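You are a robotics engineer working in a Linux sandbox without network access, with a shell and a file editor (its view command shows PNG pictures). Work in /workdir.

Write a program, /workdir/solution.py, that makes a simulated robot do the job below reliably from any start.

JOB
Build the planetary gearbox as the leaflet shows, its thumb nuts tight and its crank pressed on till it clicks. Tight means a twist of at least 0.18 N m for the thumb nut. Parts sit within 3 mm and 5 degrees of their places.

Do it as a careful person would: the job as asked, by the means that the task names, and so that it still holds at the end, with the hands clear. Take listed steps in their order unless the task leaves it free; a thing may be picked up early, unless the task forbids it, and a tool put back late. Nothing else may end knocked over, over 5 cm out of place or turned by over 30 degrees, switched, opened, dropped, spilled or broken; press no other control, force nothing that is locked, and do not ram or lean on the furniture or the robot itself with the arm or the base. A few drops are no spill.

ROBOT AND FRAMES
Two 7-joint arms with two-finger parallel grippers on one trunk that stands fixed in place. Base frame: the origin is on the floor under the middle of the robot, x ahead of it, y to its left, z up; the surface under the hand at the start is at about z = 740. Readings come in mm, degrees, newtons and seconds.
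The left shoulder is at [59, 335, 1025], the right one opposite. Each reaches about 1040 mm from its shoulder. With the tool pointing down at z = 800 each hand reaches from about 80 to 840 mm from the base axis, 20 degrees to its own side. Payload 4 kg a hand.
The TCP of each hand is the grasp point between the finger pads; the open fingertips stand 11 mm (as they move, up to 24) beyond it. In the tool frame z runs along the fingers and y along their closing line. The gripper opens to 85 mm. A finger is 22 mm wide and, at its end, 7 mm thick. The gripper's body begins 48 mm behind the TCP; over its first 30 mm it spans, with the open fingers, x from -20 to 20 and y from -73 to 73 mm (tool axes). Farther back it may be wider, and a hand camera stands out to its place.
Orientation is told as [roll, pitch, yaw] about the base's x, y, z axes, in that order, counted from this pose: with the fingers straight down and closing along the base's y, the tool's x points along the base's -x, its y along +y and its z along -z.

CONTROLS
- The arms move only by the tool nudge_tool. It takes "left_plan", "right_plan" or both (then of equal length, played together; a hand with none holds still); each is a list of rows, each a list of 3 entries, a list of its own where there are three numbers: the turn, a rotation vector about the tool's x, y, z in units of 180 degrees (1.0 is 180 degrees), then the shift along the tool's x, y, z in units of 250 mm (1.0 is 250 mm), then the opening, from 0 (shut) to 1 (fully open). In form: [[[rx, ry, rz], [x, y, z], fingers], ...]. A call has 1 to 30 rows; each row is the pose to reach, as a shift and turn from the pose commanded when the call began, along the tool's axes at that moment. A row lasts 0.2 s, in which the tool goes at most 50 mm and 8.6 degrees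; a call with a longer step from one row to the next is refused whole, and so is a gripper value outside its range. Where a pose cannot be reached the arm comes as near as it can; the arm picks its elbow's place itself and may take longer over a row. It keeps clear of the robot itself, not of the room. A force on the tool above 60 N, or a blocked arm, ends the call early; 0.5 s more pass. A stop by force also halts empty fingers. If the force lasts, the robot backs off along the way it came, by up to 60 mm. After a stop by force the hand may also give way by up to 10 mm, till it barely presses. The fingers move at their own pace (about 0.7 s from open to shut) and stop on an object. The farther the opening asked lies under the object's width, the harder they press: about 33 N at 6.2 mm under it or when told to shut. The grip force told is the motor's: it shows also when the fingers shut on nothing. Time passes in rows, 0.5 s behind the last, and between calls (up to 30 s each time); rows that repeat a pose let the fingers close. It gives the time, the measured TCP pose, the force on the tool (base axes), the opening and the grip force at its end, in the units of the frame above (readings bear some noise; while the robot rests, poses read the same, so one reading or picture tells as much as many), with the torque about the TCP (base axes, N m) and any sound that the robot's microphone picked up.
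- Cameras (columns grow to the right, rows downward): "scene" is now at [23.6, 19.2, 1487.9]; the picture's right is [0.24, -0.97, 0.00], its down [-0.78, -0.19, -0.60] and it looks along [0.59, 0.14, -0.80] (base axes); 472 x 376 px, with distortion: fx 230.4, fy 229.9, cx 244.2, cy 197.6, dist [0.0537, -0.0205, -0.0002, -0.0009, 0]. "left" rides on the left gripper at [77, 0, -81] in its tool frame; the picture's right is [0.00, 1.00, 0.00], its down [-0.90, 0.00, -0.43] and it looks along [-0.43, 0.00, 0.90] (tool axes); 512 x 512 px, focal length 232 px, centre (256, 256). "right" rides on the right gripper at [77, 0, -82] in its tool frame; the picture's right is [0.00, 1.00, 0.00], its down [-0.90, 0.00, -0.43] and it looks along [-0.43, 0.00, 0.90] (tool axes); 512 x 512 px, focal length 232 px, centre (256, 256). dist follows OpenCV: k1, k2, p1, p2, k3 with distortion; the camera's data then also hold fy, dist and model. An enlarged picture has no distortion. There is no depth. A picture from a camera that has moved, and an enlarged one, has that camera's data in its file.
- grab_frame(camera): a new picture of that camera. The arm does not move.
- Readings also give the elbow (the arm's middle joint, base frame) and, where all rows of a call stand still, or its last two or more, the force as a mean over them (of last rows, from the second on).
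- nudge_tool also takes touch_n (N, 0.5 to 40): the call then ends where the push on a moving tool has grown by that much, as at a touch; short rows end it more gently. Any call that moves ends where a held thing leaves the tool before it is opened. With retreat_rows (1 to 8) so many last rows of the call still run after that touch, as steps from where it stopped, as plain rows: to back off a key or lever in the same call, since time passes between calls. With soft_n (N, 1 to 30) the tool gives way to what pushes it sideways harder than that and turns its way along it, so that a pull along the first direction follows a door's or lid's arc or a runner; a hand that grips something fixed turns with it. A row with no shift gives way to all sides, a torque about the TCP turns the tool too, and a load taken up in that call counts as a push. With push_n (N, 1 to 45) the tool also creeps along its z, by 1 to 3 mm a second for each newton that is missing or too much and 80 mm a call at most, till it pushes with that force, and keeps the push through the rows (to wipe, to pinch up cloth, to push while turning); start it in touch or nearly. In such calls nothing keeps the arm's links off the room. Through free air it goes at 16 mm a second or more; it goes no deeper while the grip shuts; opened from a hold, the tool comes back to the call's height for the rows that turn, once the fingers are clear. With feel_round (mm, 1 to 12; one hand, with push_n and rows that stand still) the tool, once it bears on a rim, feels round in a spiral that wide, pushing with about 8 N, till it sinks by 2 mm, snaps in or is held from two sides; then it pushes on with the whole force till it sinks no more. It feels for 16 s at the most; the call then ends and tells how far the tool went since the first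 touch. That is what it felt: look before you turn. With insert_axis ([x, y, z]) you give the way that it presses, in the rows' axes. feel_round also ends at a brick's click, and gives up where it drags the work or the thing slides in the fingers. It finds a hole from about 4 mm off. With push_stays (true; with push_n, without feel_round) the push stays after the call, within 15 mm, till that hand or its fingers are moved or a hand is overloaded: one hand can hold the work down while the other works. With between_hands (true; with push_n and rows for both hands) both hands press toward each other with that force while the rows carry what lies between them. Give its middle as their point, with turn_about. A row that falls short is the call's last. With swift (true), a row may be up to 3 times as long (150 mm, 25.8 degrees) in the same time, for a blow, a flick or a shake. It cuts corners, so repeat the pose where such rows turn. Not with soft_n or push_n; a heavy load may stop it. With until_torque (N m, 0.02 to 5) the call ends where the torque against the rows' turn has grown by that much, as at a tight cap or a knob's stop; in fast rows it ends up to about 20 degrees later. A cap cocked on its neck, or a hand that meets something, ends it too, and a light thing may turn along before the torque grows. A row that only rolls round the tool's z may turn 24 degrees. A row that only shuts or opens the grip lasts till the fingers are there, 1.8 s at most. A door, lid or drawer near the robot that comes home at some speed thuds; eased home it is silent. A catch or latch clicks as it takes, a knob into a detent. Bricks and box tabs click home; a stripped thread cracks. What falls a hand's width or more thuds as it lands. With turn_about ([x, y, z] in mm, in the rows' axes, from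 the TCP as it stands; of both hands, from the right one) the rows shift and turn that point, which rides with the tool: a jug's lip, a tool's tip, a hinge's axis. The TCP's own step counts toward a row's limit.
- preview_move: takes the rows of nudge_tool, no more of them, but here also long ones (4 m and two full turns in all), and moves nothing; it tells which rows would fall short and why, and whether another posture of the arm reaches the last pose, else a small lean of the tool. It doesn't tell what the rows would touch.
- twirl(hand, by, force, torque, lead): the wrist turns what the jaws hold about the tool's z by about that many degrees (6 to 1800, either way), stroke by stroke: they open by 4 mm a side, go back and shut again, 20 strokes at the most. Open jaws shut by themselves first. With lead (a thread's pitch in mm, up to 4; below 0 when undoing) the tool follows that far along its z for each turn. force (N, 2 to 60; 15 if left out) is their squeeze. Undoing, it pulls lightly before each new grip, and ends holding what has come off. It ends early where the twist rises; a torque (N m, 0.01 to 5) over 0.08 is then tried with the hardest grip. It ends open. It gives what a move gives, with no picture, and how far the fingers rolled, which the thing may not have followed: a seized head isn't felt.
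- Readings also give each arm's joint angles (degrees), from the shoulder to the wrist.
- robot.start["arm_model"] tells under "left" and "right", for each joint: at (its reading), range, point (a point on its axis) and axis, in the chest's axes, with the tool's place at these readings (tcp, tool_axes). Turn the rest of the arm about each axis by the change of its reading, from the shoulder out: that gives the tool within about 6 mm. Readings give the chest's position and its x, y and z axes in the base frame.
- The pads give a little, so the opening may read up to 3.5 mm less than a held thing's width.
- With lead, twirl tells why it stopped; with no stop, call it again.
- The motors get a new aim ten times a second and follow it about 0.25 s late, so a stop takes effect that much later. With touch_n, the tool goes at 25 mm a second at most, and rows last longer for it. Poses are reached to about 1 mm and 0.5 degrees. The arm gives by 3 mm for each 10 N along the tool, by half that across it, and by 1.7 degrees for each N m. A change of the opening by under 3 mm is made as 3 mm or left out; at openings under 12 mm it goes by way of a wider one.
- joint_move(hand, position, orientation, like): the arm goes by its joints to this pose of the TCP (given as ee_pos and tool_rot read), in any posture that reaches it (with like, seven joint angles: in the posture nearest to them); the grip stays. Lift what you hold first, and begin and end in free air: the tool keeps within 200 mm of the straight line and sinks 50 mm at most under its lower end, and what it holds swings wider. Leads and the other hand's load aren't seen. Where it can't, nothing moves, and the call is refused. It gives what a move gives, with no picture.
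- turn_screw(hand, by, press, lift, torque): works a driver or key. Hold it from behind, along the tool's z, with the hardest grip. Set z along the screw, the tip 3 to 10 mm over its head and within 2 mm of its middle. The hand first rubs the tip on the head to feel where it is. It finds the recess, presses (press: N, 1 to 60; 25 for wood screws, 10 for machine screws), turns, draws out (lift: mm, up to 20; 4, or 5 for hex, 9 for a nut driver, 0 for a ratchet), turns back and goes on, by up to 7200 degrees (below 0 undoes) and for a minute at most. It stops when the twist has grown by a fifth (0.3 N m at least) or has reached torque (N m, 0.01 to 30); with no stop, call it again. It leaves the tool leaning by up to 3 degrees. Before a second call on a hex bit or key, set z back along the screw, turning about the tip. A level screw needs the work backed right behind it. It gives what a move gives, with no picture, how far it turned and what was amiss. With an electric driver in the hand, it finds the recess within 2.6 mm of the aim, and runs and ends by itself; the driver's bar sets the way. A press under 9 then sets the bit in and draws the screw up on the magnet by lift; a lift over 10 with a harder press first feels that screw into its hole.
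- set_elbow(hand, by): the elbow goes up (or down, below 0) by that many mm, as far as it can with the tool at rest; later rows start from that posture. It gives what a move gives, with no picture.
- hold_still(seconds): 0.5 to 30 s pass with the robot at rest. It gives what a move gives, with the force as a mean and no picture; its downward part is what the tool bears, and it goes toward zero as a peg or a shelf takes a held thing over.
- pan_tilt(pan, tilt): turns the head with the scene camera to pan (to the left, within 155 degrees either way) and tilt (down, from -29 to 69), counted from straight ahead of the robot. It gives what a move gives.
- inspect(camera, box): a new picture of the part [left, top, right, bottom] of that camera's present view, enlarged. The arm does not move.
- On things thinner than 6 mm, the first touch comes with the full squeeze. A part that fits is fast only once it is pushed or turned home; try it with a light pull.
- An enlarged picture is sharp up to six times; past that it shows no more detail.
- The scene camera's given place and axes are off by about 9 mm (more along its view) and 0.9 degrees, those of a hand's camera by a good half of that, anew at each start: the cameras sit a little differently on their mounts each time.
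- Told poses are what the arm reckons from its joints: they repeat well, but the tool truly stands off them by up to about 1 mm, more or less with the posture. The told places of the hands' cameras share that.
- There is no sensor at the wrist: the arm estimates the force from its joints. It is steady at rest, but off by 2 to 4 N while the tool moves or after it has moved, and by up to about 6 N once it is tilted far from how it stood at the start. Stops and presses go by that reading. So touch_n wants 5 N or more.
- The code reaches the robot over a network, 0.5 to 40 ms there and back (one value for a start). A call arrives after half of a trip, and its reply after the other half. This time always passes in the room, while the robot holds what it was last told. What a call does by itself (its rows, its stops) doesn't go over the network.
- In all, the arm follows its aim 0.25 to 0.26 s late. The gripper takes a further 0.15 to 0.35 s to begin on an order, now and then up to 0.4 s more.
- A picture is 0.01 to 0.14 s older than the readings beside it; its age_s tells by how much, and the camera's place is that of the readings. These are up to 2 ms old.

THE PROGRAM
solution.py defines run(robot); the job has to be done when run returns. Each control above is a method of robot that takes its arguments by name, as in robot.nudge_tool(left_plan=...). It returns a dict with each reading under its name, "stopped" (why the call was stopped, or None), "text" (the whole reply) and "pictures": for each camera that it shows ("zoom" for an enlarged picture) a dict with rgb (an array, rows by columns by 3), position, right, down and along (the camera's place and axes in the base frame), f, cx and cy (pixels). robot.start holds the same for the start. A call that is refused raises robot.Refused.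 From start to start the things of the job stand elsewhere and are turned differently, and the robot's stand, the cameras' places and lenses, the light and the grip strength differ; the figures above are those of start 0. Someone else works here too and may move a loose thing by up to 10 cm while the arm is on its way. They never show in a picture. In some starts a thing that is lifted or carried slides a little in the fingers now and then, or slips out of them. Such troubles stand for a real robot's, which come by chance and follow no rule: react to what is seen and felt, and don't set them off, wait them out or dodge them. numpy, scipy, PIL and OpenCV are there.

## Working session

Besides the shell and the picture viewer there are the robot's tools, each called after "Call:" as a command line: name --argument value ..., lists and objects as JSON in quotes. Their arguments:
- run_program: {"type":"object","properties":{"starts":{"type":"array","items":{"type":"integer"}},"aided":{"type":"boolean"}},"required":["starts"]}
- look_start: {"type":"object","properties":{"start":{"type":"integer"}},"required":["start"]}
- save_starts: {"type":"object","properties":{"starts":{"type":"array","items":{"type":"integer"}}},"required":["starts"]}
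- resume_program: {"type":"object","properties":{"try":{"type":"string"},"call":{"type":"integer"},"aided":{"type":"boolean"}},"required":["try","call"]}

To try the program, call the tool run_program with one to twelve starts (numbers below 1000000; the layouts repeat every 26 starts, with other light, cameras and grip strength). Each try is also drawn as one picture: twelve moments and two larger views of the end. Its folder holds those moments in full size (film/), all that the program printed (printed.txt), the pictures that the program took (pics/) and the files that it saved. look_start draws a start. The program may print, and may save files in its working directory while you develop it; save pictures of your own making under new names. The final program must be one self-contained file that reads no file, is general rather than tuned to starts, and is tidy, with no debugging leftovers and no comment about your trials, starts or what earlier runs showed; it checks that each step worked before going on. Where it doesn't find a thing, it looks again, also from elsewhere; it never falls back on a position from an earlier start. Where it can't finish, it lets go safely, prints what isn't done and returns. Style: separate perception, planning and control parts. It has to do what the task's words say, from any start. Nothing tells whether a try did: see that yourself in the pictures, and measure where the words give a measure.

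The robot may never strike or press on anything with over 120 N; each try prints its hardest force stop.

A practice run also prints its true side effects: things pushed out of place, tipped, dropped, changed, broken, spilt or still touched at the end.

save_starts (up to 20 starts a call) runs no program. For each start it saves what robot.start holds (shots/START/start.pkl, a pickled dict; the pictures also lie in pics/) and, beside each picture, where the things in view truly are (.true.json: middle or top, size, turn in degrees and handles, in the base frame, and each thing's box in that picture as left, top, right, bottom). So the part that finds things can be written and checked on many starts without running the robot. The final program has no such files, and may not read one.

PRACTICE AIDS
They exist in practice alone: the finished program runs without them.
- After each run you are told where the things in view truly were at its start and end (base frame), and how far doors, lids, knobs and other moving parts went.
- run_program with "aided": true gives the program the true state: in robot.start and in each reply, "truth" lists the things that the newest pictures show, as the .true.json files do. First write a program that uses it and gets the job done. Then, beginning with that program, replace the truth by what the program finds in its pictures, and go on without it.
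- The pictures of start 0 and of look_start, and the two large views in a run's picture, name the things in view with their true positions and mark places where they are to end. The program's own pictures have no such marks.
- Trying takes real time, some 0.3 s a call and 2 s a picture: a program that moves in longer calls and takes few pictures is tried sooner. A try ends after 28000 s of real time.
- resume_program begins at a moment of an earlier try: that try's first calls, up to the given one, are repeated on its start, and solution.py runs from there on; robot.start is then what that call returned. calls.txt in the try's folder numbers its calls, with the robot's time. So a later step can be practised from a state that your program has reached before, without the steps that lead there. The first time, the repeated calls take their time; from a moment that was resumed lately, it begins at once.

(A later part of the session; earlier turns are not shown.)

View /workdir/pics/sheet.png

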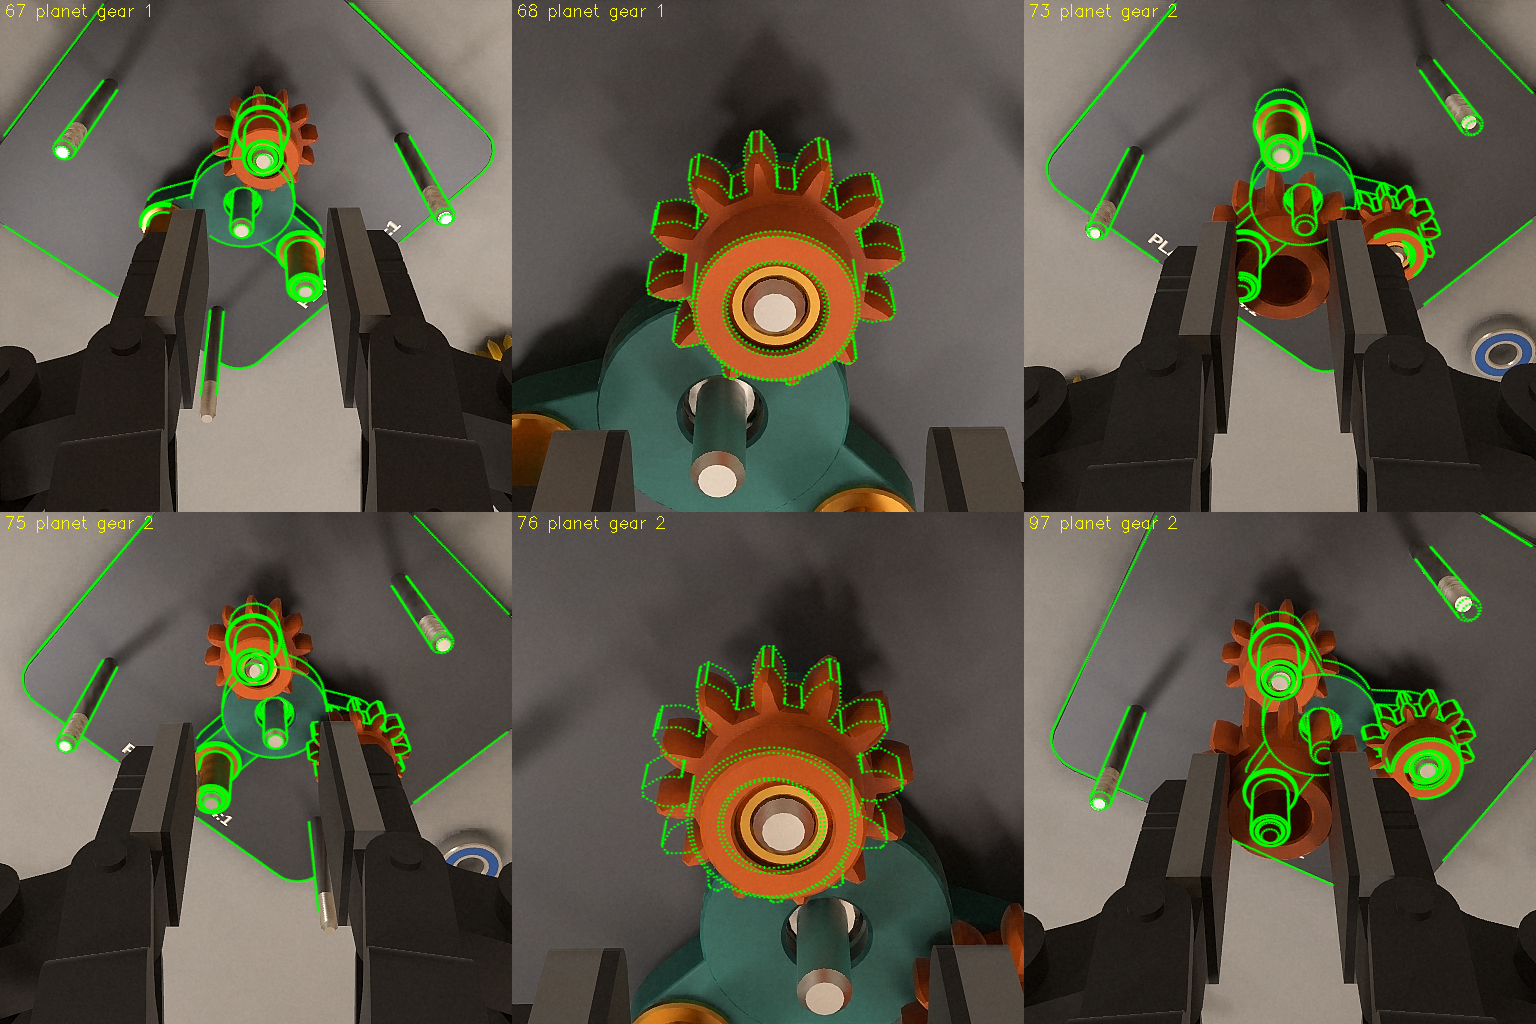

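```bash
cd /workdir && sed -n '/STEP bridge/,$p' runs/019_start1/log.txt | grep -v "bench:" | sed 's/stopped in row [0-9]* (left hand): //' | cut -c1-210 | head -75; grep -n "STEP\|!!" runs/019_start1/log.txt | sed -n '1,70p' | cut -c1-100
```

```text
STEP bridge call 434 clock 842.9 cpu 229
  take left bridge [711.22 270.85 740.  ] yaw 37.4 lean 0.0 tilt 0 wrist [633.  59. -50.]
     miss [ 0.12 -2.16  1.  ] rows 1 {} force [0.1, -0.5, -0.9] t 849.6
   fit #117 bridge [711.72 270.65 740.  ] yaw 37.3 lean 0.0 sup 0.78 d [ 0.5 -0.2  0. ] [ 0.   0.  -0.1]
     fingers 0 -> 14.0 at [691.2 297.5 765.4] force [-0.1, 0.3, -0.8]
   held #118 bridge sup 0.78 d [ 0.1  -0.13 -0.1 ] [ 0.1  0.1 -0.1]
   fit #119 group [476.85  67.44 739.63] yaw -3.6 lean 0.4 sup 0.71 d [-0.13 -0.19  0.7 ] [-0.3  0.2  0.1]
   fit #119 group [476.85  67.44 739.63] yaw -3.7 lean 0.4 sup 0.67 d [0. 0. 0.] [ 0.  -0.  -0.1]
   fit #119 group [476.85  67.44 739.63] yaw -4.1 lean 0.4 sup 0.67 d [0. 0. 0.] [ 0.  -0.  -0.5]
   lowered True [0.39 0.14 0.19] [-0.9, 1.3, 2.9]
   held #120 bridge sup 0.79 d [ 0.04 -0.01 -0.05] [ 0. -0. -0.]
     fingers 21 -> 20.8 at [446.9  52.5 813.4] force [-0.8, 0.5, 0.0]
   fit #121 group [477.24  68.14 739.37] yaw -3.7 lean 0.4 sup 0.73 d [ 0.23 -0.31 -0.26] [-0.3  0.2 -0.1]
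   fit #121 group [477.24  68.14 739.37] yaw -3.7 lean 0.4 sup 0.73 d [0. 0. 0.] [ 0. -0. -0.]
   fit #121 group [477.24  68.14 739.37] yaw -3.7 lean 0.4 sup 0.50 d [0. 0. 0.] [ 0.  -0.  -0.1]
   onpin #122 bridge sup 0.81 d [-0.14 -0.35  0.39] [-0.  -0.   0.2]
STEP upper bearing call 452 clock 875.6 cpu 245
  take right bearing [765.38 -21.65 740.  ] yaw 0.0 lean 0.0 tilt 12 wrist [702.  62.  -1.]
   fit #123 bearing [765.19 -21.78 740.  ] yaw 0.0 lean 0.0 sup 0.81 d [-0.19 -0.13  0.  ] [0. 0. 0.]
     fingers 0 -> 28.0 at [761.  -23.7 766.8] force [-0.2, 0.2, 2.2]
  set down [330.  40. 740.] yaw 60.0 lean 0.0 wrist [399.  16.  57.]
   held #124 bearing sup 0.84 d [-0.21  0.06  0.08] [-0.1 -0.   0. ]
     miss [-0.2  0.2  2.3] rows 3 {'touch_n': 5} force [0.6, -0.6, 4.5] t 908.6
     miss [-0.1  0.1 -2.2] rows 2 {} force [1.1, -0.4, 2.2] t 909.9
     fingers 40 -> 40.4 at [329.7  34.9 764.5] force [1.1, -0.4, 2.2]
  take left bearing [330.28  39.54 740.  ] yaw 60.0 lean 0.0 tilt 0 wrist [400.  26.  -5.]
   fit #125 bearing [330.86  39.15 740.  ] yaw 60.0 lean 0.0 sup 0.83 d [ 0.57 -0.39  0.  ] [0. 0. 0.]
     fingers 0 -> 27.6 at [330.7  39.6 765.3] force [-0.4, -1.0, -0.1]
   held #126 bearing sup 0.95 d [ 0.04 -0.17 -0.15] [-0.1 -0.3 -0. ]
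   fit #127 group [477.49  67.78 739.95] yaw -3.7 lean 0.5 sup 0.66 d [ 0.91 -0.56  0.58] [-0.3 -0.4 -0. ]
   fit #127 group [477.49  67.78 739.95] yaw -3.7 lean 0.5 sup 0.64 d [0. 0. 0.] [ 0. -0. -0.]
   fit #127 group [477.49  67.78 739.95] yaw -3.2 lean 0.5 sup 0.70 d [0. 0. 0.] [0.  0.  0.5]
     miss [ 0.68 -0.4   3.2 ] rows 11 {'touch_n': 8} force [-1.3, -1.7, 3.2] t 939.9
     miss [ 0.3 -0.2  3.1] rows 2 {'touch_n': 11} force [-2.3, 1.3, 9.4] t 940.8
     miss [ 0.1 -0.1  3.1] rows 2 {'touch_n': 11} force [-2.6, 2.7, 15.1] t 941.7
     miss [0.1 0.  3. ] rows 2 {'touch_n': 11} force [-4.3, 4.0, 22.0] t 942.7
     miss [-0.1 -0.2  3. ] rows 2 {'touch_n': 14} force [-5.7, 4.9, 27.3] t 943.6
   lowered False [ 1.08 -0.9   2.5 ] [-5.7, 4.9, 27.3]
     miss [ -0.04   1.85 -14.71] rows 2 {} force [-1.4, 1.0, -0.7] t 945.3
   held #128 bearing sup 0.97 d [-0.05  0.04 -0.09] [-0.  -0.1 -0. ]
   fit #129 group [477.65  67.97 739.99] yaw -3.7 lean 0.5 sup 0.67 d [ 0.43 -0.02  0.04] [-0.3 -0.4 -0. ]
   fit #129 group [477.65  67.97 739.99] yaw -3.7 lean 0.5 sup 0.67 d [0. 0. 0.] [ 0. -0.  0.]
   fit #129 group [477.65  67.97 739.99] yaw -4.8 lean 0.5 sup 0.68 d [0. 0. 0.] [ 0.   0.  -1.1]
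     miss [ 0.14 -0.15  3.17] rows 11 {'touch_n': 8} force [-3.1, 1.7, 6.2] t 956.1
     miss [ 0.1  -0.1   3.07] rows 2 {'touch_n': 11} force [-4.5, 2.8, 11.8] t 957.0
     miss [ 0.2  -0.1   3.07] rows 2 {'touch_n': 11} force [-6.1, 3.9, 17.6] t 957.9
     miss [ 0.1  -0.1   2.97] rows 2 {'touch_n': 11} force [-5.4, 4.3, 22.2] t 958.9
     miss [ 0.1  -0.1   2.97] rows 2 {'touch_n': 14} force [-6.1, 3.6, 27.5] t 959.8
   lowered False [ 0.64 -0.55  2.47] [-6.1, 3.6, 27.5]
     miss [ -0.3    1.38 -15.78] rows 2 {} force [0.0, 1.4, -1.6] t 960.7
!! upper bearing: the bearing does not go onto its seat
  set down [330.  40. 740.] yaw 56.3 lean 0.0 wrist [400.  26. -10.]
   held #130 bearing sup 0.97 d [-0.02  0.05 -0.07] [-0. -0. -0.]
     miss [ 0.2 -0.2  2.6] rows 3 {'touch_n': 5} force [-2.3, 1.3, 4.1] t 970.1
     fingers 40 -> 39.6 at [330.5  39.8 765.4] force [-1.1, 0.0, -0.3]
STEP upper bearing call 509 clock 976.1 cpu 299
  take left bearing [330.35  39.17 740.  ] yaw 56.3 lean 0.0 tilt 0 wrist [400.  26.   6.]
   fit #132 bearing [330.7   39.69 740.  ] yaw 56.3 lean 0.0 sup 0.84 d [0.35 0.52 0.  ] [0. 0. 0.]
     fingers 0 -> 28.0 at [330.7  40.  765.4] force [-0.7, 0.8, 1.7]
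   held #133 bearing sup 0.95 d [ 0.13 -0.24 -0.14] [-0.1 -0.2 -0. ]
   fit #134 group [477.76  67.84 739.96] yaw -3.8 lean 0.5 sup 0.70 d [-0.14  0.24 -0.04] [-0.4 -0.4  0. ]
   fit #134 group [477.76  67.84 739.96] yaw -3.8 lean 0.5 sup 0.68 d [0. 0. 0.] [ 0.  0. -0.]
   fit #134 group [477.76  67.84 739.96] yaw -3.7 lean 0.5 sup 0.72 d [0. 0. 0.] [0.  0.  0.1]
     miss [ 0.92 -0.18  3.19] rows 11 {'touch_n': 8} force [-0.3, -0.6, 7.1] t 1032.6
     miss [-0.1   0.1   3.09] rows 2 {'touch_n': 11} force [-0.9, 0.1, 11.8] t 1033.6
     miss [ 0.   -0.1   3.09] rows 2 {'touch_n': 11} force [-2.3, 1.2, 17.6] t 1034.5
     miss [ 0.2  -0.2   2.99] rows 2 {'touch_n': 11} force [-4.7, 2.4, 22.8] t 1035.4
     miss [ 0.   -0.1   2.99] rows 2 {'touch_n': 14} force [-6.3, 3.6, 28.5] t 1036.4
   lowered False [ 1.02 -0.48  2.49] [-6.3, 3.6, 28.5]
     miss [ -1.     1.55 -15.96] rows 2 {} force [0.3, -0.9, -0.1] t 1037.3
   held #135 bearing sup 0.96 d [-0.05  0.04 -0.09] [ 0.  -0.1 -0. ]
   fit #136 group [477.32  67.98 739.92] yaw -3.9 lean 0.5 sup 0.71 d [-0.18 -0.11 -0.04] [-0.4 -0.3 -0.1]
   fit #136 group [477.32  67.98 739.92] yaw -3.9 lean 0.5 sup 0.67 d [0. 0. 0.] [ 0.   0.  -0.1]
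   fit #136 group [477.32  67.98 739.92] yaw -4.2 lean 0.5 sup 0.67 d [0. 0. 0.] [-0.   0.  -0.4]
     miss [ 0.64 -0.31  3.05] rows 11 {'touch_n': 8} force [-2.1, 2.4, 4.6] t 1051.5
33:STEP lower bearing call 64 clock 112.2 cpu 82
44:STEP carrier call 86 clock 203.7 cpu 89
49:!! carrier: the fingers missed the carrier
51:STEP carrier call 95 clock 219.4 cpu 92
65:STEP bush 1 call 115 clock 254.2 cpu 104
78:STEP bush 2 call 131 clock 281.9 cpu 111
91:STEP bush 3 call 149 clock 307.5 cpu 118
113:STEP planet gear 1 call 186 clock 373.0 cpu 128
133:STEP planet gear 2 call 219 clock 440.7 cpu 144
153:STEP planet gear 3 call 254 clock 510.3 cpu 157
176:STEP sun gear call 290 clock 581.6 cpu 169
201:STEP ring gear call 327 clock 653.3 cpu 183
216:STEP spacer 1 call 343 clock 687.1 cpu 198
231:STEP spacer 2 call 360 clock 718.1 cpu 207
253:STEP spacer 3 call 393 clock 772.0 cpu 218
279:STEP bridge call 434 clock 842.9 cpu 229
295:STEP upper bearing call 452 clock 875.6 cpu 245
329:!! upper bearing: the bearing does not go onto its seat
335:STEP upper bearing call 509 clock 976.1 cpu 299
361:!! upper bearing: the bearing does not go onto its seat
367:STEP upper bearing call 548 clock 1072.0 cpu 371
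393:!! upper bearing: the bearing does not go onto its seat
399:STEP upper bearing call 585 clock 1164.4 cpu 442
425:!! upper bearing: the bearing does not go onto its seat
430:STEP upper bearing call 623 clock 1260.0 cpu 525
456:!! upper bearing: the bearing does not go onto its seat
462:STEP upper bearing call 660 clock 1357.9 cpu 605
488:!! upper bearing: the bearing does not go onto its seat
494:STEP upper bearing call 697 clock 1447.6 cpu 681
511:STEP thumb nut 1 call 714 clock 1509.9 cpu 706
531:STEP thumb nut 2 call 735 clock 1731.2 cpu 729
552:STEP thumb nut 3 call 756 clock 1969.2 cpu 750
572:STEP crank call 777 clock 2192.1 cpu 772
575:!! crank: the left arm fell short of its goal
576:STEP crank call 784 clock 2216.6 cpu 772
611:!! crank: the crank could not be made ready
612:STEP crank call 850 clock 2217.6 cpu 788
647:!! crank: the crank could not be made ready
648:STEP crank call 915 clock 2217.6 cpu 805
684:!! crank: the crank could not be made ready
685:STEP crank call 981 clock 2217.6 cpu 821
721:!! crank: the crank could not be made ready
722:STEP crank call 1046 clock 2217.6 cpu 835
758:!! crank: the crank could not be made ready
759:STEP crank call 1111 clock 2217.6 cpu 853
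795:!! crank: the crank could not be made ready
796:STEP crank call 1177 clock 2217.6 cpu 869
832:!! crank: the crank could not be made ready
833:STEP crank call 1244 clock 2217.6 cpu 883
869:!! crank: the crank could not be made ready
870:!! Stopped, because crank: the crank could not be made ready. Not done: crank.
```

```bash
cd /workdir && sed -n '494,615p' runs/019_start1/log.txt | grep -v "bench:" | sed 's/stopped in row [0-9]* (left hand): //' | cut -c1-250 | awk 'NR<40 || NR>76' | head -90
```

```text
STEP upper bearing call 697 clock 1447.6 cpu 681
  take left bearing [330.57  40.11 740.  ] yaw -18.5 lean 0.0 tilt 0 wrist [400.  26.   6.]
   fit #167 bearing [330.58  40.28 740.  ] yaw -18.5 lean 0.0 sup 0.82 d [0.01 0.17 0.  ] [0. 0. 0.]
     fingers 0 -> 28.0 at [330.5  40.  765.8] force [0.1, 0.0, -0.5]
   held #168 bearing sup 0.97 d [-0.04 -0.15 -0.1 ] [-0.  -0.1 -0. ]
   fit #169 group [478.49  67.74 740.22] yaw -4.0 lean 0.3 sup 0.68 d [ 0.33 -0.3   0.22] [-0.3 -0.1 -0.2]
   fit #169 group [478.49  67.74 740.22] yaw -3.9 lean 0.3 sup 0.64 d [0. 0. 0.] [ 0.  -0.   0.1]
   fit #169 group [478.49  67.74 740.22] yaw -6.1 lean 0.3 sup 0.62 d [0. 0. 0.] [ 0.   0.  -2.1]
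     miss [ 0.17 -0.61  2.59] rows 11 {'touch_n': 8} force [-1.9, 1.8, 6.0] t 1503.7
   lowered True [ 0.17 -0.61  2.09] [-1.9, 1.8, 6.0]
   held #170 bearing sup 0.93 d [-0.05  0.02 -0.03] [ 0. -0. -0.]
     fingers 35 -> 34.8 at [478.7  67.4 821.3] force [-0.2, 0.7, 0.2]
     miss [ 0.47  0.2  -3.46] rows 2 {} force [-1.1, -0.3, -1.6] t 1509.1
   fit #171 group [478.01  67.58 739.98] yaw -3.7 lean 0.2 sup 0.69 d [ 0.36 -0.34 -0.24] [-0.2 -0.1  0.2]
   fit #171 group [478.01  67.58 739.98] yaw -3.7 lean 0.2 sup 0.64 d [0. 0. 0.] [0.  0.  0.1]
   fit #171 group [478.01  67.58 739.98] yaw -4.1 lean 0.2 sup 0.64 d [0. 0. 0.] [ 0.  -0.  -0.4]
   onpin #172 bearing sup 0.92 d [ 0.01 -0.01 -0.5 ] [ 0.1  0.1 -0. ]
STEP thumb nut 1 call 714 clock 1509.9 cpu 706
  take left thumb nut [ 501.16 -117.34  740.  ] yaw 1.0 lean 0.0 tilt 0 wrist [631.  59.  -6.]
   fit #173 thumb nut [ 501.21 -117.98  740.  ] yaw 0.7 lean 0.0 sup 0.83 d [ 0.06 -0.64  0.  ] [ 0.   0.  -0.3]
     fingers 0 -> 26.0 at [ 501.5 -118.4  768.5] force [-0.9, -1.1, -0.6]
   held #174 thumb nut sup 0.80 d [ 0.02 -0.17 -0.02] [ 0.1 -0.   0. ]
   fit #175 group [477.8   68.09 739.23] yaw -3.7 lean 0.1 sup 0.73 d [-0.13 -0.42 -0.74] [0.1 0.  0. ]
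   fit #175 group [477.8   68.09 739.23] yaw -3.8 lean 0.1 sup 0.70 d [0. 0. 0.] [-0. -0. -0.]
   fit #175 group [477.8   68.09 739.23] yaw -1.7 lean 0.1 sup 0.69 d [0. 0. 0.] [-0. -0.  2.]
   lowered True [ 0.3  -0.07  6.24] [-0.9, 0.8, 2.4]
   held #176 thumb nut sup 0.82 d [-0.    0.04 -0.01] [ 0.1  0.  -0. ]
     > twirl {'hand': 'left', 'by': 1800, 'lead': 1.0, 'torque': 0.3} {'stopped': None, 'clock': 1610.9, 'fingers rolled': 930.0, 'strokes': 6} [481.4, 131.6, 827.7] [-0.6, 1.3, -0.6] [-0.15, -0.03, 0.21] 38.4
     > twirl {'hand': 'left', 'by': 1800, 'lead': 1.0, 'torque': 0.3} {'stopped': None, 'clock': 1682.8, 'fingers rolled': 900.0, 'strokes': 6} [481.6, 130.4, 825.8] [-0.4, 1.1, -1.0] [-0.3, -0.11, 0.14] 38.4
     > twirl {'hand': 'left', 'by': 1800, 'lead': 1.0, 'torque': 0.3} {'stopped': 'the twist at the wrist rose to the torque asked for', 'clock': 1723.3, 'fingers rolled': 321.0, 'strokes': 4} [482.0, 130.7, 824.8] [0.2, -0.5, -0.1] [0.07, -0.06, 0.0
     stop the twist at the wrist rose to the torque asked for [482.  130.7 824.8] [0.2, -0.5, -0.1] w 38.4 {}
     > twirl {'hand': 'left', 'by': 25, 'lead': 1.0, 'torque': 0.35} {'stopped': None, 'clock': 1729.3, 'fingers rolled': 25.0, 'strokes': 1} [482.1, 130.5, 824.8] [-0.2, 1.0, -1.8] [-0.21, 0.08, 0.08] 38.8
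     fingers 39 -> 38.8 at [482.1 130.5 824.8] force [-0.2, 0.8, -1.8]
   fit #177 group [477.35  68.47 739.38] yaw -4.1 lean 0.5 sup 0.74 d [ 0.35 -0.34  0.14] [-0.4  0.2 -0.4]
   fit #177 group [477.35  68.47 739.38] yaw -3.9 lean 0.5 sup 0.69 d [0. 0. 0.] [-0.  -0.   0.2]
   fit #177 group [477.35  68.47 739.38] yaw -3.9 lean 0.5 sup 0.66 d [0. 0. 0.] [ 0.  -0.   0.2]
   onpin #178 thumb nut sup 0.82 d [ 0.04  0.09 -0.31] [-0.4 -0.1  2.1]
STEP thumb nut 2 call 735 clock 1731.2 cpu 729
  take left thumb nut [624.63   2.5  740.  ] yaw 7.1 lean 0.0 tilt 0 wrist [655.  63.  -0.]
   fit #189 group [476.13  69.55 739.15] yaw -9.5 lean 0.4 sup 0.52 d [0. 0. 0.] [ 0.  -0.  -4.2]
   onpin #190 thumb nut sup 0.86 d [ 0.02 -0.03  0.39] [-0.3 -0.2  0.5]
STEP crank call 777 clock 2192.1 cpu 772
  take right crank [610.19 -61.28 749.9 ] yaw 12.4 lean 90.0 tilt 0 wrist [613.  55.  -8.]
     miss [ -1.3  -0.6 -20.2] rows 1 {} force [0.1, 0.8, -1.2] t 2207.3
!! crank: the left arm fell short of its goal
STEP crank call 784 clock 2216.6 cpu 772
  take right crank [610.19 -61.28 749.9 ] yaw 12.4 lean 90.0 tilt 0 wrist [613.  55.  -8.]
   fit #191 crank [610.63 -61.49 749.9 ] yaw 12.4 lean 90.0 sup 0.71 d [-0.76 -0.2   0.  ] [ 0.  -0.  -0.1]
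     fingers 0 -> 14.0 at [613.1 -68.3 766.8] force [2.9, 0.4, 2.1]
  set down [347.    64.78 749.9 ] yaw 177.3 lean 90.0 wrist [497.  39. 128.]
   held #192 crank sup 0.75 d [-0.52 -0.39  1.6 ] [-1.5 -0.1 -0.8]
     stop stopped in row 3 (right hand): touch [347.   71.8 766.6] [1.4, 0.0, 2.8] w 14.0 {}
     fingers 26 -> 26.4 at [347.   71.8 766.6] force [1.7, 0.0, 2.1]
  take right crank [347.18  64.88 749.9 ] yaw 177.3 lean 90.0 tilt 0 wrist [489.  38.  33.]
   fit #193 crank [346.94  64.79 749.9 ] yaw 176.8 lean 90.0 sup 0.59 d [-0.24 -0.09  0.  ] [-0.   0.  -0.5]
     fingers 0 -> 13.6 at [310.2  88.5 766.3] force [1.3, 0.3, 1.1]
  set down [347.    64.78 749.9 ] yaw 177.3 lean 90.0 wrist [490.  38.  34.]
   held #194 crank sup 0.74 d [-0.01  0.67  1.61] [ 1.5 -2.1  0.7]
     stop stopped in row 3 (right hand): touch [310.8  88.2 766.1] [1.4, 0.2, 2.0] w 13.6 {}
     fingers 26 -> 25.2 at [310.8  88.2 766.1] force [1.7, 0.5, 1.4]
  take right crank [346.66  64.57 749.9 ] yaw 177.3 lean 90.0 tilt 0 wrist [489.  37.  33.]
   fit #195 crank [346.36  63.27 749.9 ] yaw 176.1 lean 90.0 sup 0.58 d [-0.3 -0.1  0. ] [-0.   0.  -1.2]
     fingers 0 -> 13.6 at [309.8  86.5 765.8] force [2.6, 0.4, 2.4]
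  set down [347.    64.78 749.9 ] yaw 177.3 lean 90.0 wrist [487.  37.  33.]
   held #196 crank sup 0.72 d [-0.11  0.43  1.22] [ 0.9 -1.9  0.5]
     fingers 26 -> 26.0 at [310.6  87.2 764.5] force [1.0, 1.3, 4.6]
  take right crank [346.66  65.5  749.9 ] yaw 177.3 lean 90.0 tilt 0 wrist [490.  38.  33.]
   fit #197 crank [346.44  64.68 749.9 ] yaw 176.4 lean 90.0 sup 0.59 d [-0.21 -0.81  0.  ] [-0.  0. -1.]
     fingers 0 -> 13.6 at [310.1  88.1 766.5] force [2.3, -0.4, 0.5]
  set down [347.    64.78 749.9 ] yaw 177.3 lean 90.0 wrist [491.  38.  33.]
   held #198 crank sup 0.75 d [-0.13  0.13  1.55] [ 0.9 -2.4  0.2]
     stop stopped in row 3 (right hand): touch [311.1  88.1 766.3] [2.0, -0.7, 2.7] w 13.6 {}
     fingers 26 -> 25.2 at [311.1  88.1 766.3] force [2.2, -0.5, 2.2]
  take right crank [346.85  64.89 749.9 ] yaw 177.3 lean 90.0 tilt 0 wrist [489.  38.  33.]
   fit #199 crank [346.8   63.95 749.9 ] yaw 176.1 lean 90.0 sup 0.59 d [-0.05 -0.94  0.  ] [-0.   0.  -1.3]
     fingers 0 -> 13.6 at [310.9  86.3 765.9] force [2.3, -0.4, 3.5]
  set down [347.    64.78 749.9 ] yaw 177.3 lean 90.0 wrist [488.  37.  33.]
   held #200 crank sup 0.71 d [-0.46 -0.    2.06] [ 1.5 -3.1 -0.3]
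     stop stopped in row 3 (right hand): touch [311.2  87.  765.8] [1.6, 0.6, 3.3] w 13.6 {}
     fingers 26 -> 25.2 at [311.3  87.  765.8] force [1.9, 1.1, 2.5]
!! crank: the crank could not be made ready
STEP crank call 850 clock 2217.6 cpu 788
  take right crank [346.83  65.22 749.9 ] yaw 177.3 lean 90.0 tilt 0 wrist [489.  38.  33.]
   fit #201 crank [346.74  64.36 749.9 ] yaw 176.6 lean 90.0 sup 0.58 d [-0.09 -0.85  0.  ] [-0.   0.  -0.8]
     fingers 0 -> 13.6 at [310.2  86.8 766. ] force [1.8, -0.1, 0.3]
```

```bash
cd /workdir && for s in 2 6; do echo == $s; sed -n '/STEP crank/,$p' runs/019_start$s/log.txt | grep -v "bench:" | sed 's/stopped in row [0-9]* (left hand): //' | cut -c1-220; done; grep -h "twirl" runs/019_start[26]/log.txt | cut -c1-250
```

```text
== 2
STEP crank call 548 clock 1625.8 cpu 320
  take right crank [433.64  -2.42 749.9 ] yaw 88.5 lean 90.0 tilt 0 wrist [540.  44. -39.]
   fit #151 crank [432.83  -2.7  749.9 ] yaw 88.0 lean 90.0 sup 0.51 d [ 0.4  -0.29  0.  ] [ 0.   0.  -0.6]
     fingers 0 -> 13.5 at [455.   34.3 766.7] force [2.1, -2.3, 0.1]
  set down [427.01  24.79 749.9 ] yaw 177.4 lean 90.0 wrist [504.  40.  43.]
   held #152 crank sup 0.66 d [-0.32 -1.14  1.26] [ 1.3 -3.3 -0.1]
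     fingers 26 -> 25.1 at [392.4  48.6 765. ] force [-1.1, 0.3, -0.3]
  take left crank [426.88  25.46 749.9 ] yaw 177.4 lean 90.0 tilt 45 wrist [328.  45.   2.]
   fit #153 crank [427.27  25.9  749.9 ] yaw 176.6 lean 90.0 sup 0.64 d [-0.81 -0.76  0.  ] [-0.   0.  -0.7]
     fingers 0 -> 13.5 at [389.5  58.3 766.4] force [-2.7, -0.5, 1.5]
  set down [402.45  54.59 740.  ] yaw -62.6 lean 0.0 wrist [ 589.   78. -147.]
   held #154 crank sup 0.80 d [-0.32 -0.11  0.34] [-1.2  2.4 -1.7]
     stop touch [436.5  34.1 774.2] [-1.1, 1.9, 2.8] w 13.5 {}
     fingers 26 -> 25.7 at [436.5  34.1 774.2] force [-0.9, 1.9, 2.0]
  take left crank [403.74  55.15 740.  ] yaw -62.6 lean 0.0 tilt 0 wrist [443.  32. -24.]
   fit #155 crank [404.52  54.8  740.  ] yaw -61.9 lean 0.0 sup 0.60 d [-0.42 -0.34  0.  ] [0.  0.  0.7]
     fingers 0 -> 20.1 at [405.   54.4 767.4] force [-0.9, 0.5, 0.9]
   held #156 crank sup 0.57 d [ 0.29 -0.02 -0.06] [-0.1  0.2 -1.3]
   fit #157 group [564.83 158.7  739.46] yaw -175.9 lean 0.2 sup 0.80 d [ 0.13 -0.36  0.15] [-0.1  0.2 -0.1]
   fit #157 group [564.83 158.7  739.46] yaw -175.9 lean 0.2 sup 0.78 d [0. 0. 0.] [-0.  0.  0.]
   fit #157 group [564.83 158.7  739.46] yaw -173.4 lean 0.2 sup 0.85 d [0. 0. 0.] [-0.   0.   2.5]
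     miss [ 0.3  -0.13  2.58] rows 7 {'touch_n': 8} force [-2.0, 0.5, 5.7] t 1739.2
   lowered True [ 0.3  -0.13  1.08] [-2.0, 0.5, 5.7]
   held #158 crank sup 0.66 d [-0.3   0.04 -0.59] [-0.5  0.7  0.4]
     fingers 27 -> 26.7 at [564.3 158.3 828.6] force [-0.1, 0.6, 2.8]
   fit #159 group [564.83 158.11 739.91] yaw -175.8 lean 0.2 sup 0.78 d [-0.13  0.12  0.45] [-0.1  0.1  0.2]
   fit #159 group [564.83 158.11 739.91] yaw -175.6 lean 0.2 sup 0.77 d [0. 0. 0.] [ 0.  -0.   0.1]
   fit #159 group [564.83 158.11 739.91] yaw -175.4 lean 0.2 sup 0.86 d [0. 0. 0.] [ 0.  -0.   0.4]
   onpin #160 crank sup 0.62 d [-0.1  -0.03  1.37] [-0.5  0.9  0.1]
     stop touch [565.1 158.8 841.3] [1.2, 0.5, 2.2] w 0.0 {}
     > nudge_tool {'push_n': 18} {'stopped': None, 'clock': 1762.8} [565.5, 158.3, 840.8] [-2.0, 2.5, 18.4] [0.31, 0.28, 0.3] 0.0
     > nudge_tool {'push_n': 26} {'stopped': None, 'clock': 1764.5, 'heard': 'snap'} [565.9, 158.4, 839.5] [-5.9, 2.8, 25.8] [0.21, 0.21, 0.26] 0.0
     miss [ -0.32   0.6  -14.11] rows 2 {} force [-1.1, -1.1, 1.3] t 1765.5
!! The gearbox is built.
END cpu 353
== 6
STEP crank call 491 clock 1527.7 cpu 308
  take left crank [603.9  -97.04 749.9 ] yaw -142.4 lean 90.0 tilt 45 wrist [438.  26.   7.]
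   fit #146 crank [604.13 -96.87 749.9 ] yaw -142.1 lean 90.0 sup 0.62 d [ 0.24 -1.03  0.  ] [-0.   0.   0.3]
     fingers 0 -> 13.6 at [554.7 -95.8 765. ] force [-2.7, -0.3, 0.5]
  set down [399.98  53.01 740.  ] yaw -52.4 lean 0.0 wrist [ 555.   71. -147.]
   held #147 crank sup 0.77 d [ 0.31 -0.08 -1.04] [-1.1  0.3 -1.3]
     stop touch [436.3  38.7 775.7] [-2.9, 1.9, 3.1] w 13.6 {}
     fingers 26 -> 25.5 at [436.3  38.7 775.7] force [-2.8, 1.7, 2.7]
  take left crank [401.21  54.56 740.  ] yaw -52.4 lean 0.0 tilt 0 wrist [442.  32. -13.]
   fit #148 crank [401.56  54.41 740.  ] yaw -52.5 lean 0.0 sup 0.63 d [ 0.35 -0.15  0.  ] [ 0.   0.  -0.1]
     fingers 0 -> 20.0 at [401.1  54.7 766.8] force [-0.2, -2.3, 2.5]
   held #149 crank sup 0.66 d [-0.2  -0.43 -0.12] [-0.2  0.   0.3]
   fit #150 group [650.33 184.69 739.87] yaw -87.0 lean 0.1 sup 0.73 d [-0.21 -0.2   0.23] [-0.1  0.1  0.1]
   fit #150 group [650.33 184.69 739.87] yaw -87.5 lean 0.1 sup 0.67 d [0. 0. 0.] [ 0.   0.  -0.4]
   fit #150 group [650.33 184.69 739.87] yaw -82.5 lean 0.1 sup 0.90 d [0. 0. 0.] [0.  0.  4.5]
   lowered True [-0.02  0.2   0.41] [-0.7, -1.6, 6.2]
   held #151 crank sup 0.68 d [-0.01 -0.01 -0.06] [-0.1 -0.   0. ]
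     fingers 27 -> 26.7 at [650.4 185.6 827.8] force [0.0, -1.4, 1.3]
   fit #152 group [650.36 184.31 739.74] yaw -87.0 lean 0.1 sup 0.74 d [-0.04  0.35 -0.13] [-0.   0.1  0. ]
   fit #152 group [650.36 184.31 739.74] yaw -86.8 lean 0.1 sup 0.68 d [0. 0. 0.] [ 0.  -0.   0.2]
   fit #152 group [650.36 184.31 739.74] yaw -84.8 lean 0.1 sup 0.88 d [0. 0. 0.] [ 0.  -0.   2.2]
   onpin #153 crank sup 0.65 d [ 0.19 -0.09  0.58] [-0.1 -0.1 -2.6]
     miss [ 0.06 -0.03  3.86] rows 4 {'touch_n': 6} force [-0.9, 0.1, 7.2] t 1620.3
     > nudge_tool {'push_n': 18} {'stopped': None, 'clock': 1622.1} [650.9, 184.0, 840.6] [-3.9, 0.4, 18.5] [0.03, 0.22, -0.07] 0.0
     > nudge_tool {'push_n': 26} {'stopped': None, 'clock': 1623.8, 'heard': 'snap'} [651.0, 183.7, 839.4] [-7.6, 0.8, 26.5] [0.2, 0.31, -0.1] 0.0
     miss [ -1.74   1.27 -18.24] rows 2 {} force [1.0, -1.7, 1.5] t 1624.7
!! The gearbox is built.
END cpu 333
     > twirl {'hand': 'left', 'by': 1800, 'lead': 1.0, 'torque': 0.3} {'stopped': None, 'clock': 955.5, 'fingers rolled': 910.0, 'strokes': 6} [571.2, 97.3, 829.3] [-0.9, 2.1, 2.0] [-0.53, 0.05, 0.26] 38.3
     > twirl {'hand': 'left', 'by': 1800, 'lead': 1.0, 'torque': 0.3} {'stopped': None, 'clock': 1014.9, 'fingers rolled': 720.0, 'strokes': 5} [570.0, 96.7, 827.9] [-0.1, 0.1, 2.7] [-0.13, 0.07, 0.08] 38.3
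     > twirl {'hand': 'left', 'by': 1800, 'lead': 1.0, 'torque': 0.3} {'stopped': 'the twist at the wrist rose to the torque asked for', 'clock': 1078.1, 'fingers rolled': 553.0, 'strokes': 6} [569.6, 96.4, 826.7] [-0.8, 1.9, 0.1] [-0.33, 0.02, 0.16]
     > twirl {'hand': 'left', 'by': 25, 'lead': 1.0, 'torque': 0.35} {'stopped': 'the twist at the wrist rose to the torque asked for', 'clock': 1089.6, 'fingers rolled': 1.0, 'strokes': 2} [569.6, 96.3, 826.9] [-2.0, 1.3, 1.6] [-0.19, -0.2, 0.32] 38
     > twirl {'hand': 'left', 'by': 1800, 'lead': 1.0, 'torque': 0.3} {'stopped': None, 'clock': 1223.1, 'fingers rolled': 910.0, 'strokes': 6} [616.2, 193.0, 830.2] [0.0, 1.8, 1.5] [-0.2, 0.0, 0.18] 38.3
     > twirl {'hand': 'left', 'by': 1800, 'lead': 1.0, 'torque': 0.3} {'stopped': None, 'clock': 1282.8, 'fingers rolled': 720.0, 'strokes': 5} [616.6, 192.9, 828.8] [-2.5, 0.5, -0.3] [0.02, -0.09, 0.22] 38.3
     > twirl {'hand': 'left', 'by': 1800, 'lead': 1.0, 'torque': 0.3} {'stopped': 'the twist at the wrist rose to the torque asked for', 'clock': 1346.6, 'fingers rolled': 552.0, 'strokes': 6} [616.9, 192.9, 828.3] [0.1, 1.5, 0.8] [-0.16, 0.29, 0.13]
     > twirl {'hand': 'left', 'by': 25, 'lead': 1.0, 'torque': 0.35} {'stopped': None, 'clock': 1360.1, 'fingers rolled': 25.0, 'strokes': 2} [616.7, 192.9, 828.4] [0.5, 1.0, 0.4] [-0.13, 0.28, 0.15] 39.6
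     > twirl {'hand': 'left', 'by': 1800, 'lead': 1.0, 'torque': 0.3} {'stopped': None, 'clock': 1503.4, 'fingers rolled': 930.0, 'strokes': 6} [509.9, 184.3, 830.1] [-0.4, 0.3, 1.3] [-0.01, 0.12, 0.25] 38.3
     > twirl {'hand': 'left', 'by': 1800, 'lead': 1.0, 'torque': 0.3} {'stopped': None, 'clock': 1562.7, 'fingers rolled': 720.0, 'strokes': 5} [509.9, 184.9, 828.2] [-1.8, -0.1, 1.6] [0.01, -0.06, 0.14] 38.3
     > twirl {'hand': 'left', 'by': 1800, 'lead': 1.0, 'torque': 0.3} {'stopped': 'the twist at the wrist rose to the torque asked for', 'clock': 1617.0, 'fingers rolled': 502.0, 'strokes': 5} [508.6, 185.4, 827.9] [-0.3, 1.7, 3.5] [-0.12, 0.04, 0.13
     > twirl {'hand': 'left', 'by': 25, 'lead': 1.0, 'torque': 0.35} {'stopped': None, 'clock': 1623.9, 'fingers rolled': 25.0, 'strokes': 1} [508.2, 185.7, 827.9] [-1.0, 1.4, 1.0] [-0.28, -0.13, 0.3] 38.9
     > twirl {'hand': 'left', 'by': 1800, 'lead': 1.0, 'torque': 0.3} {'stopped': None, 'clock': 930.1, 'fingers rolled': 890.0, 'strokes': 6} [713.6, 188.0, 829.2] [0.2, -0.4, 1.3] [0.14, -0.08, -0.17] 38.9
     > twirl {'hand': 'left', 'by': 1800, 'lead': 1.0, 'torque': 0.3} {'stopped': None, 'clock': 1002.6, 'fingers rolled': 890.0, 'strokes': 6} [714.0, 188.6, 825.9] [-0.5, -2.5, 2.8] [0.3, -0.24, -0.04] 38.9
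     > twirl {'hand': 'left', 'by': 1800, 'lead': 1.0, 'torque': 0.3} {'stopped': 'the twist at the wrist rose to the torque asked for', 'clock': 1053.0, 'fingers rolled': 399.0, 'strokes': 5} [713.9, 188.3, 824.7] [-0.7, -0.1, 2.2] [-0.1, -0.16, -0.
     > twirl {'hand': 'left', 'by': 25, 'lead': 1.0, 'torque': 0.35} {'stopped': 'the twist at the wrist rose to the torque asked for', 'clock': 1066.3, 'fingers rolled': 14.0, 'strokes': 2} [714.0, 188.2, 824.8] [-1.0, -1.0, 2.7] [0.19, -0.22, -0.07
     > twirl {'hand': 'left', 'by': 1800, 'lead': 1.0, 'torque': 0.3} {'stopped': None, 'clock': 1163.6, 'fingers rolled': 920.0, 'strokes': 6} [617.8, 238.3, 830.1] [-1.0, -2.5, 2.3] [0.29, -0.22, -0.14] 38.3
     > twirl {'hand': 'left', 'by': 1800, 'lead': 1.0, 'torque': 0.3} {'stopped': None, 'clock': 1236.1, 'fingers rolled': 900.0, 'strokes': 6} [617.2, 238.6, 829.1] [-1.6, -1.3, 1.6] [0.23, -0.33, -0.18] 38.9
     > twirl {'hand': 'left', 'by': 1800, 'lead': 1.0, 'torque': 0.3} {'stopped': 'the twist at the wrist rose to the torque asked for', 'clock': 1276.2, 'fingers rolled': 322.0, 'strokes': 4} [617.3, 238.6, 827.5] [0.5, -3.2, 0.2] [0.42, 0.02, -0.08
     > twirl {'hand': 'left', 'by': 25, 'lead': 1.0, 'torque': 0.35} {'stopped': None, 'clock': 1289.8, 'fingers rolled': 25.0, 'strokes': 2} [617.8, 238.5, 827.7] [-1.1, 0.0, 2.8] [0.01, -0.24, -0.11] 38.9
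     > twirl {'hand': 'left', 'by': 1800, 'lead': 1.0, 'torque': 0.3} {'stopped': None, 'clock': 1392.2, 'fingers rolled': 900.0, 'strokes': 6} [622.8, 130.2, 830.5] [0.8, -1.6, 1.5] [0.17, 0.06, -0.16] 38.3
     > twirl {'hand': 'left', 'by': 1800, 'lead': 1.0, 'torque': 0.3} {'stopped': None, 'clock': 1464.9, 'fingers rolled': 900.0, 'strokes': 6} [622.4, 129.7, 828.5] [-0.3, -1.7, 1.4] [0.29, -0.1, -0.1] 38.3
     > twirl {'hand': 'left', 'by': 1800, 'lead': 1.0, 'torque': 0.3} {'stopped': 'the twist at the wrist rose to the torque asked for', 'clock': 1514.0, 'fingers rolled': 373.0, 'strokes': 5} [622.2, 129.5, 828.0] [-1.8, -1.5, 3.6] [0.13, -0.27, -0.
     > twirl {'hand': 'left', 'by': 25, 'lead': 1.0, 'torque': 0.35} {'stopped': 'the twist at the wrist rose to the torque asked for', 'clock': 1525.8, 'fingers rolled': 1.0, 'strokes': 2} [622.1, 129.4, 828.3] [-1.1, -1.5, 1.0] [0.19, -0.31, -0.16]
```

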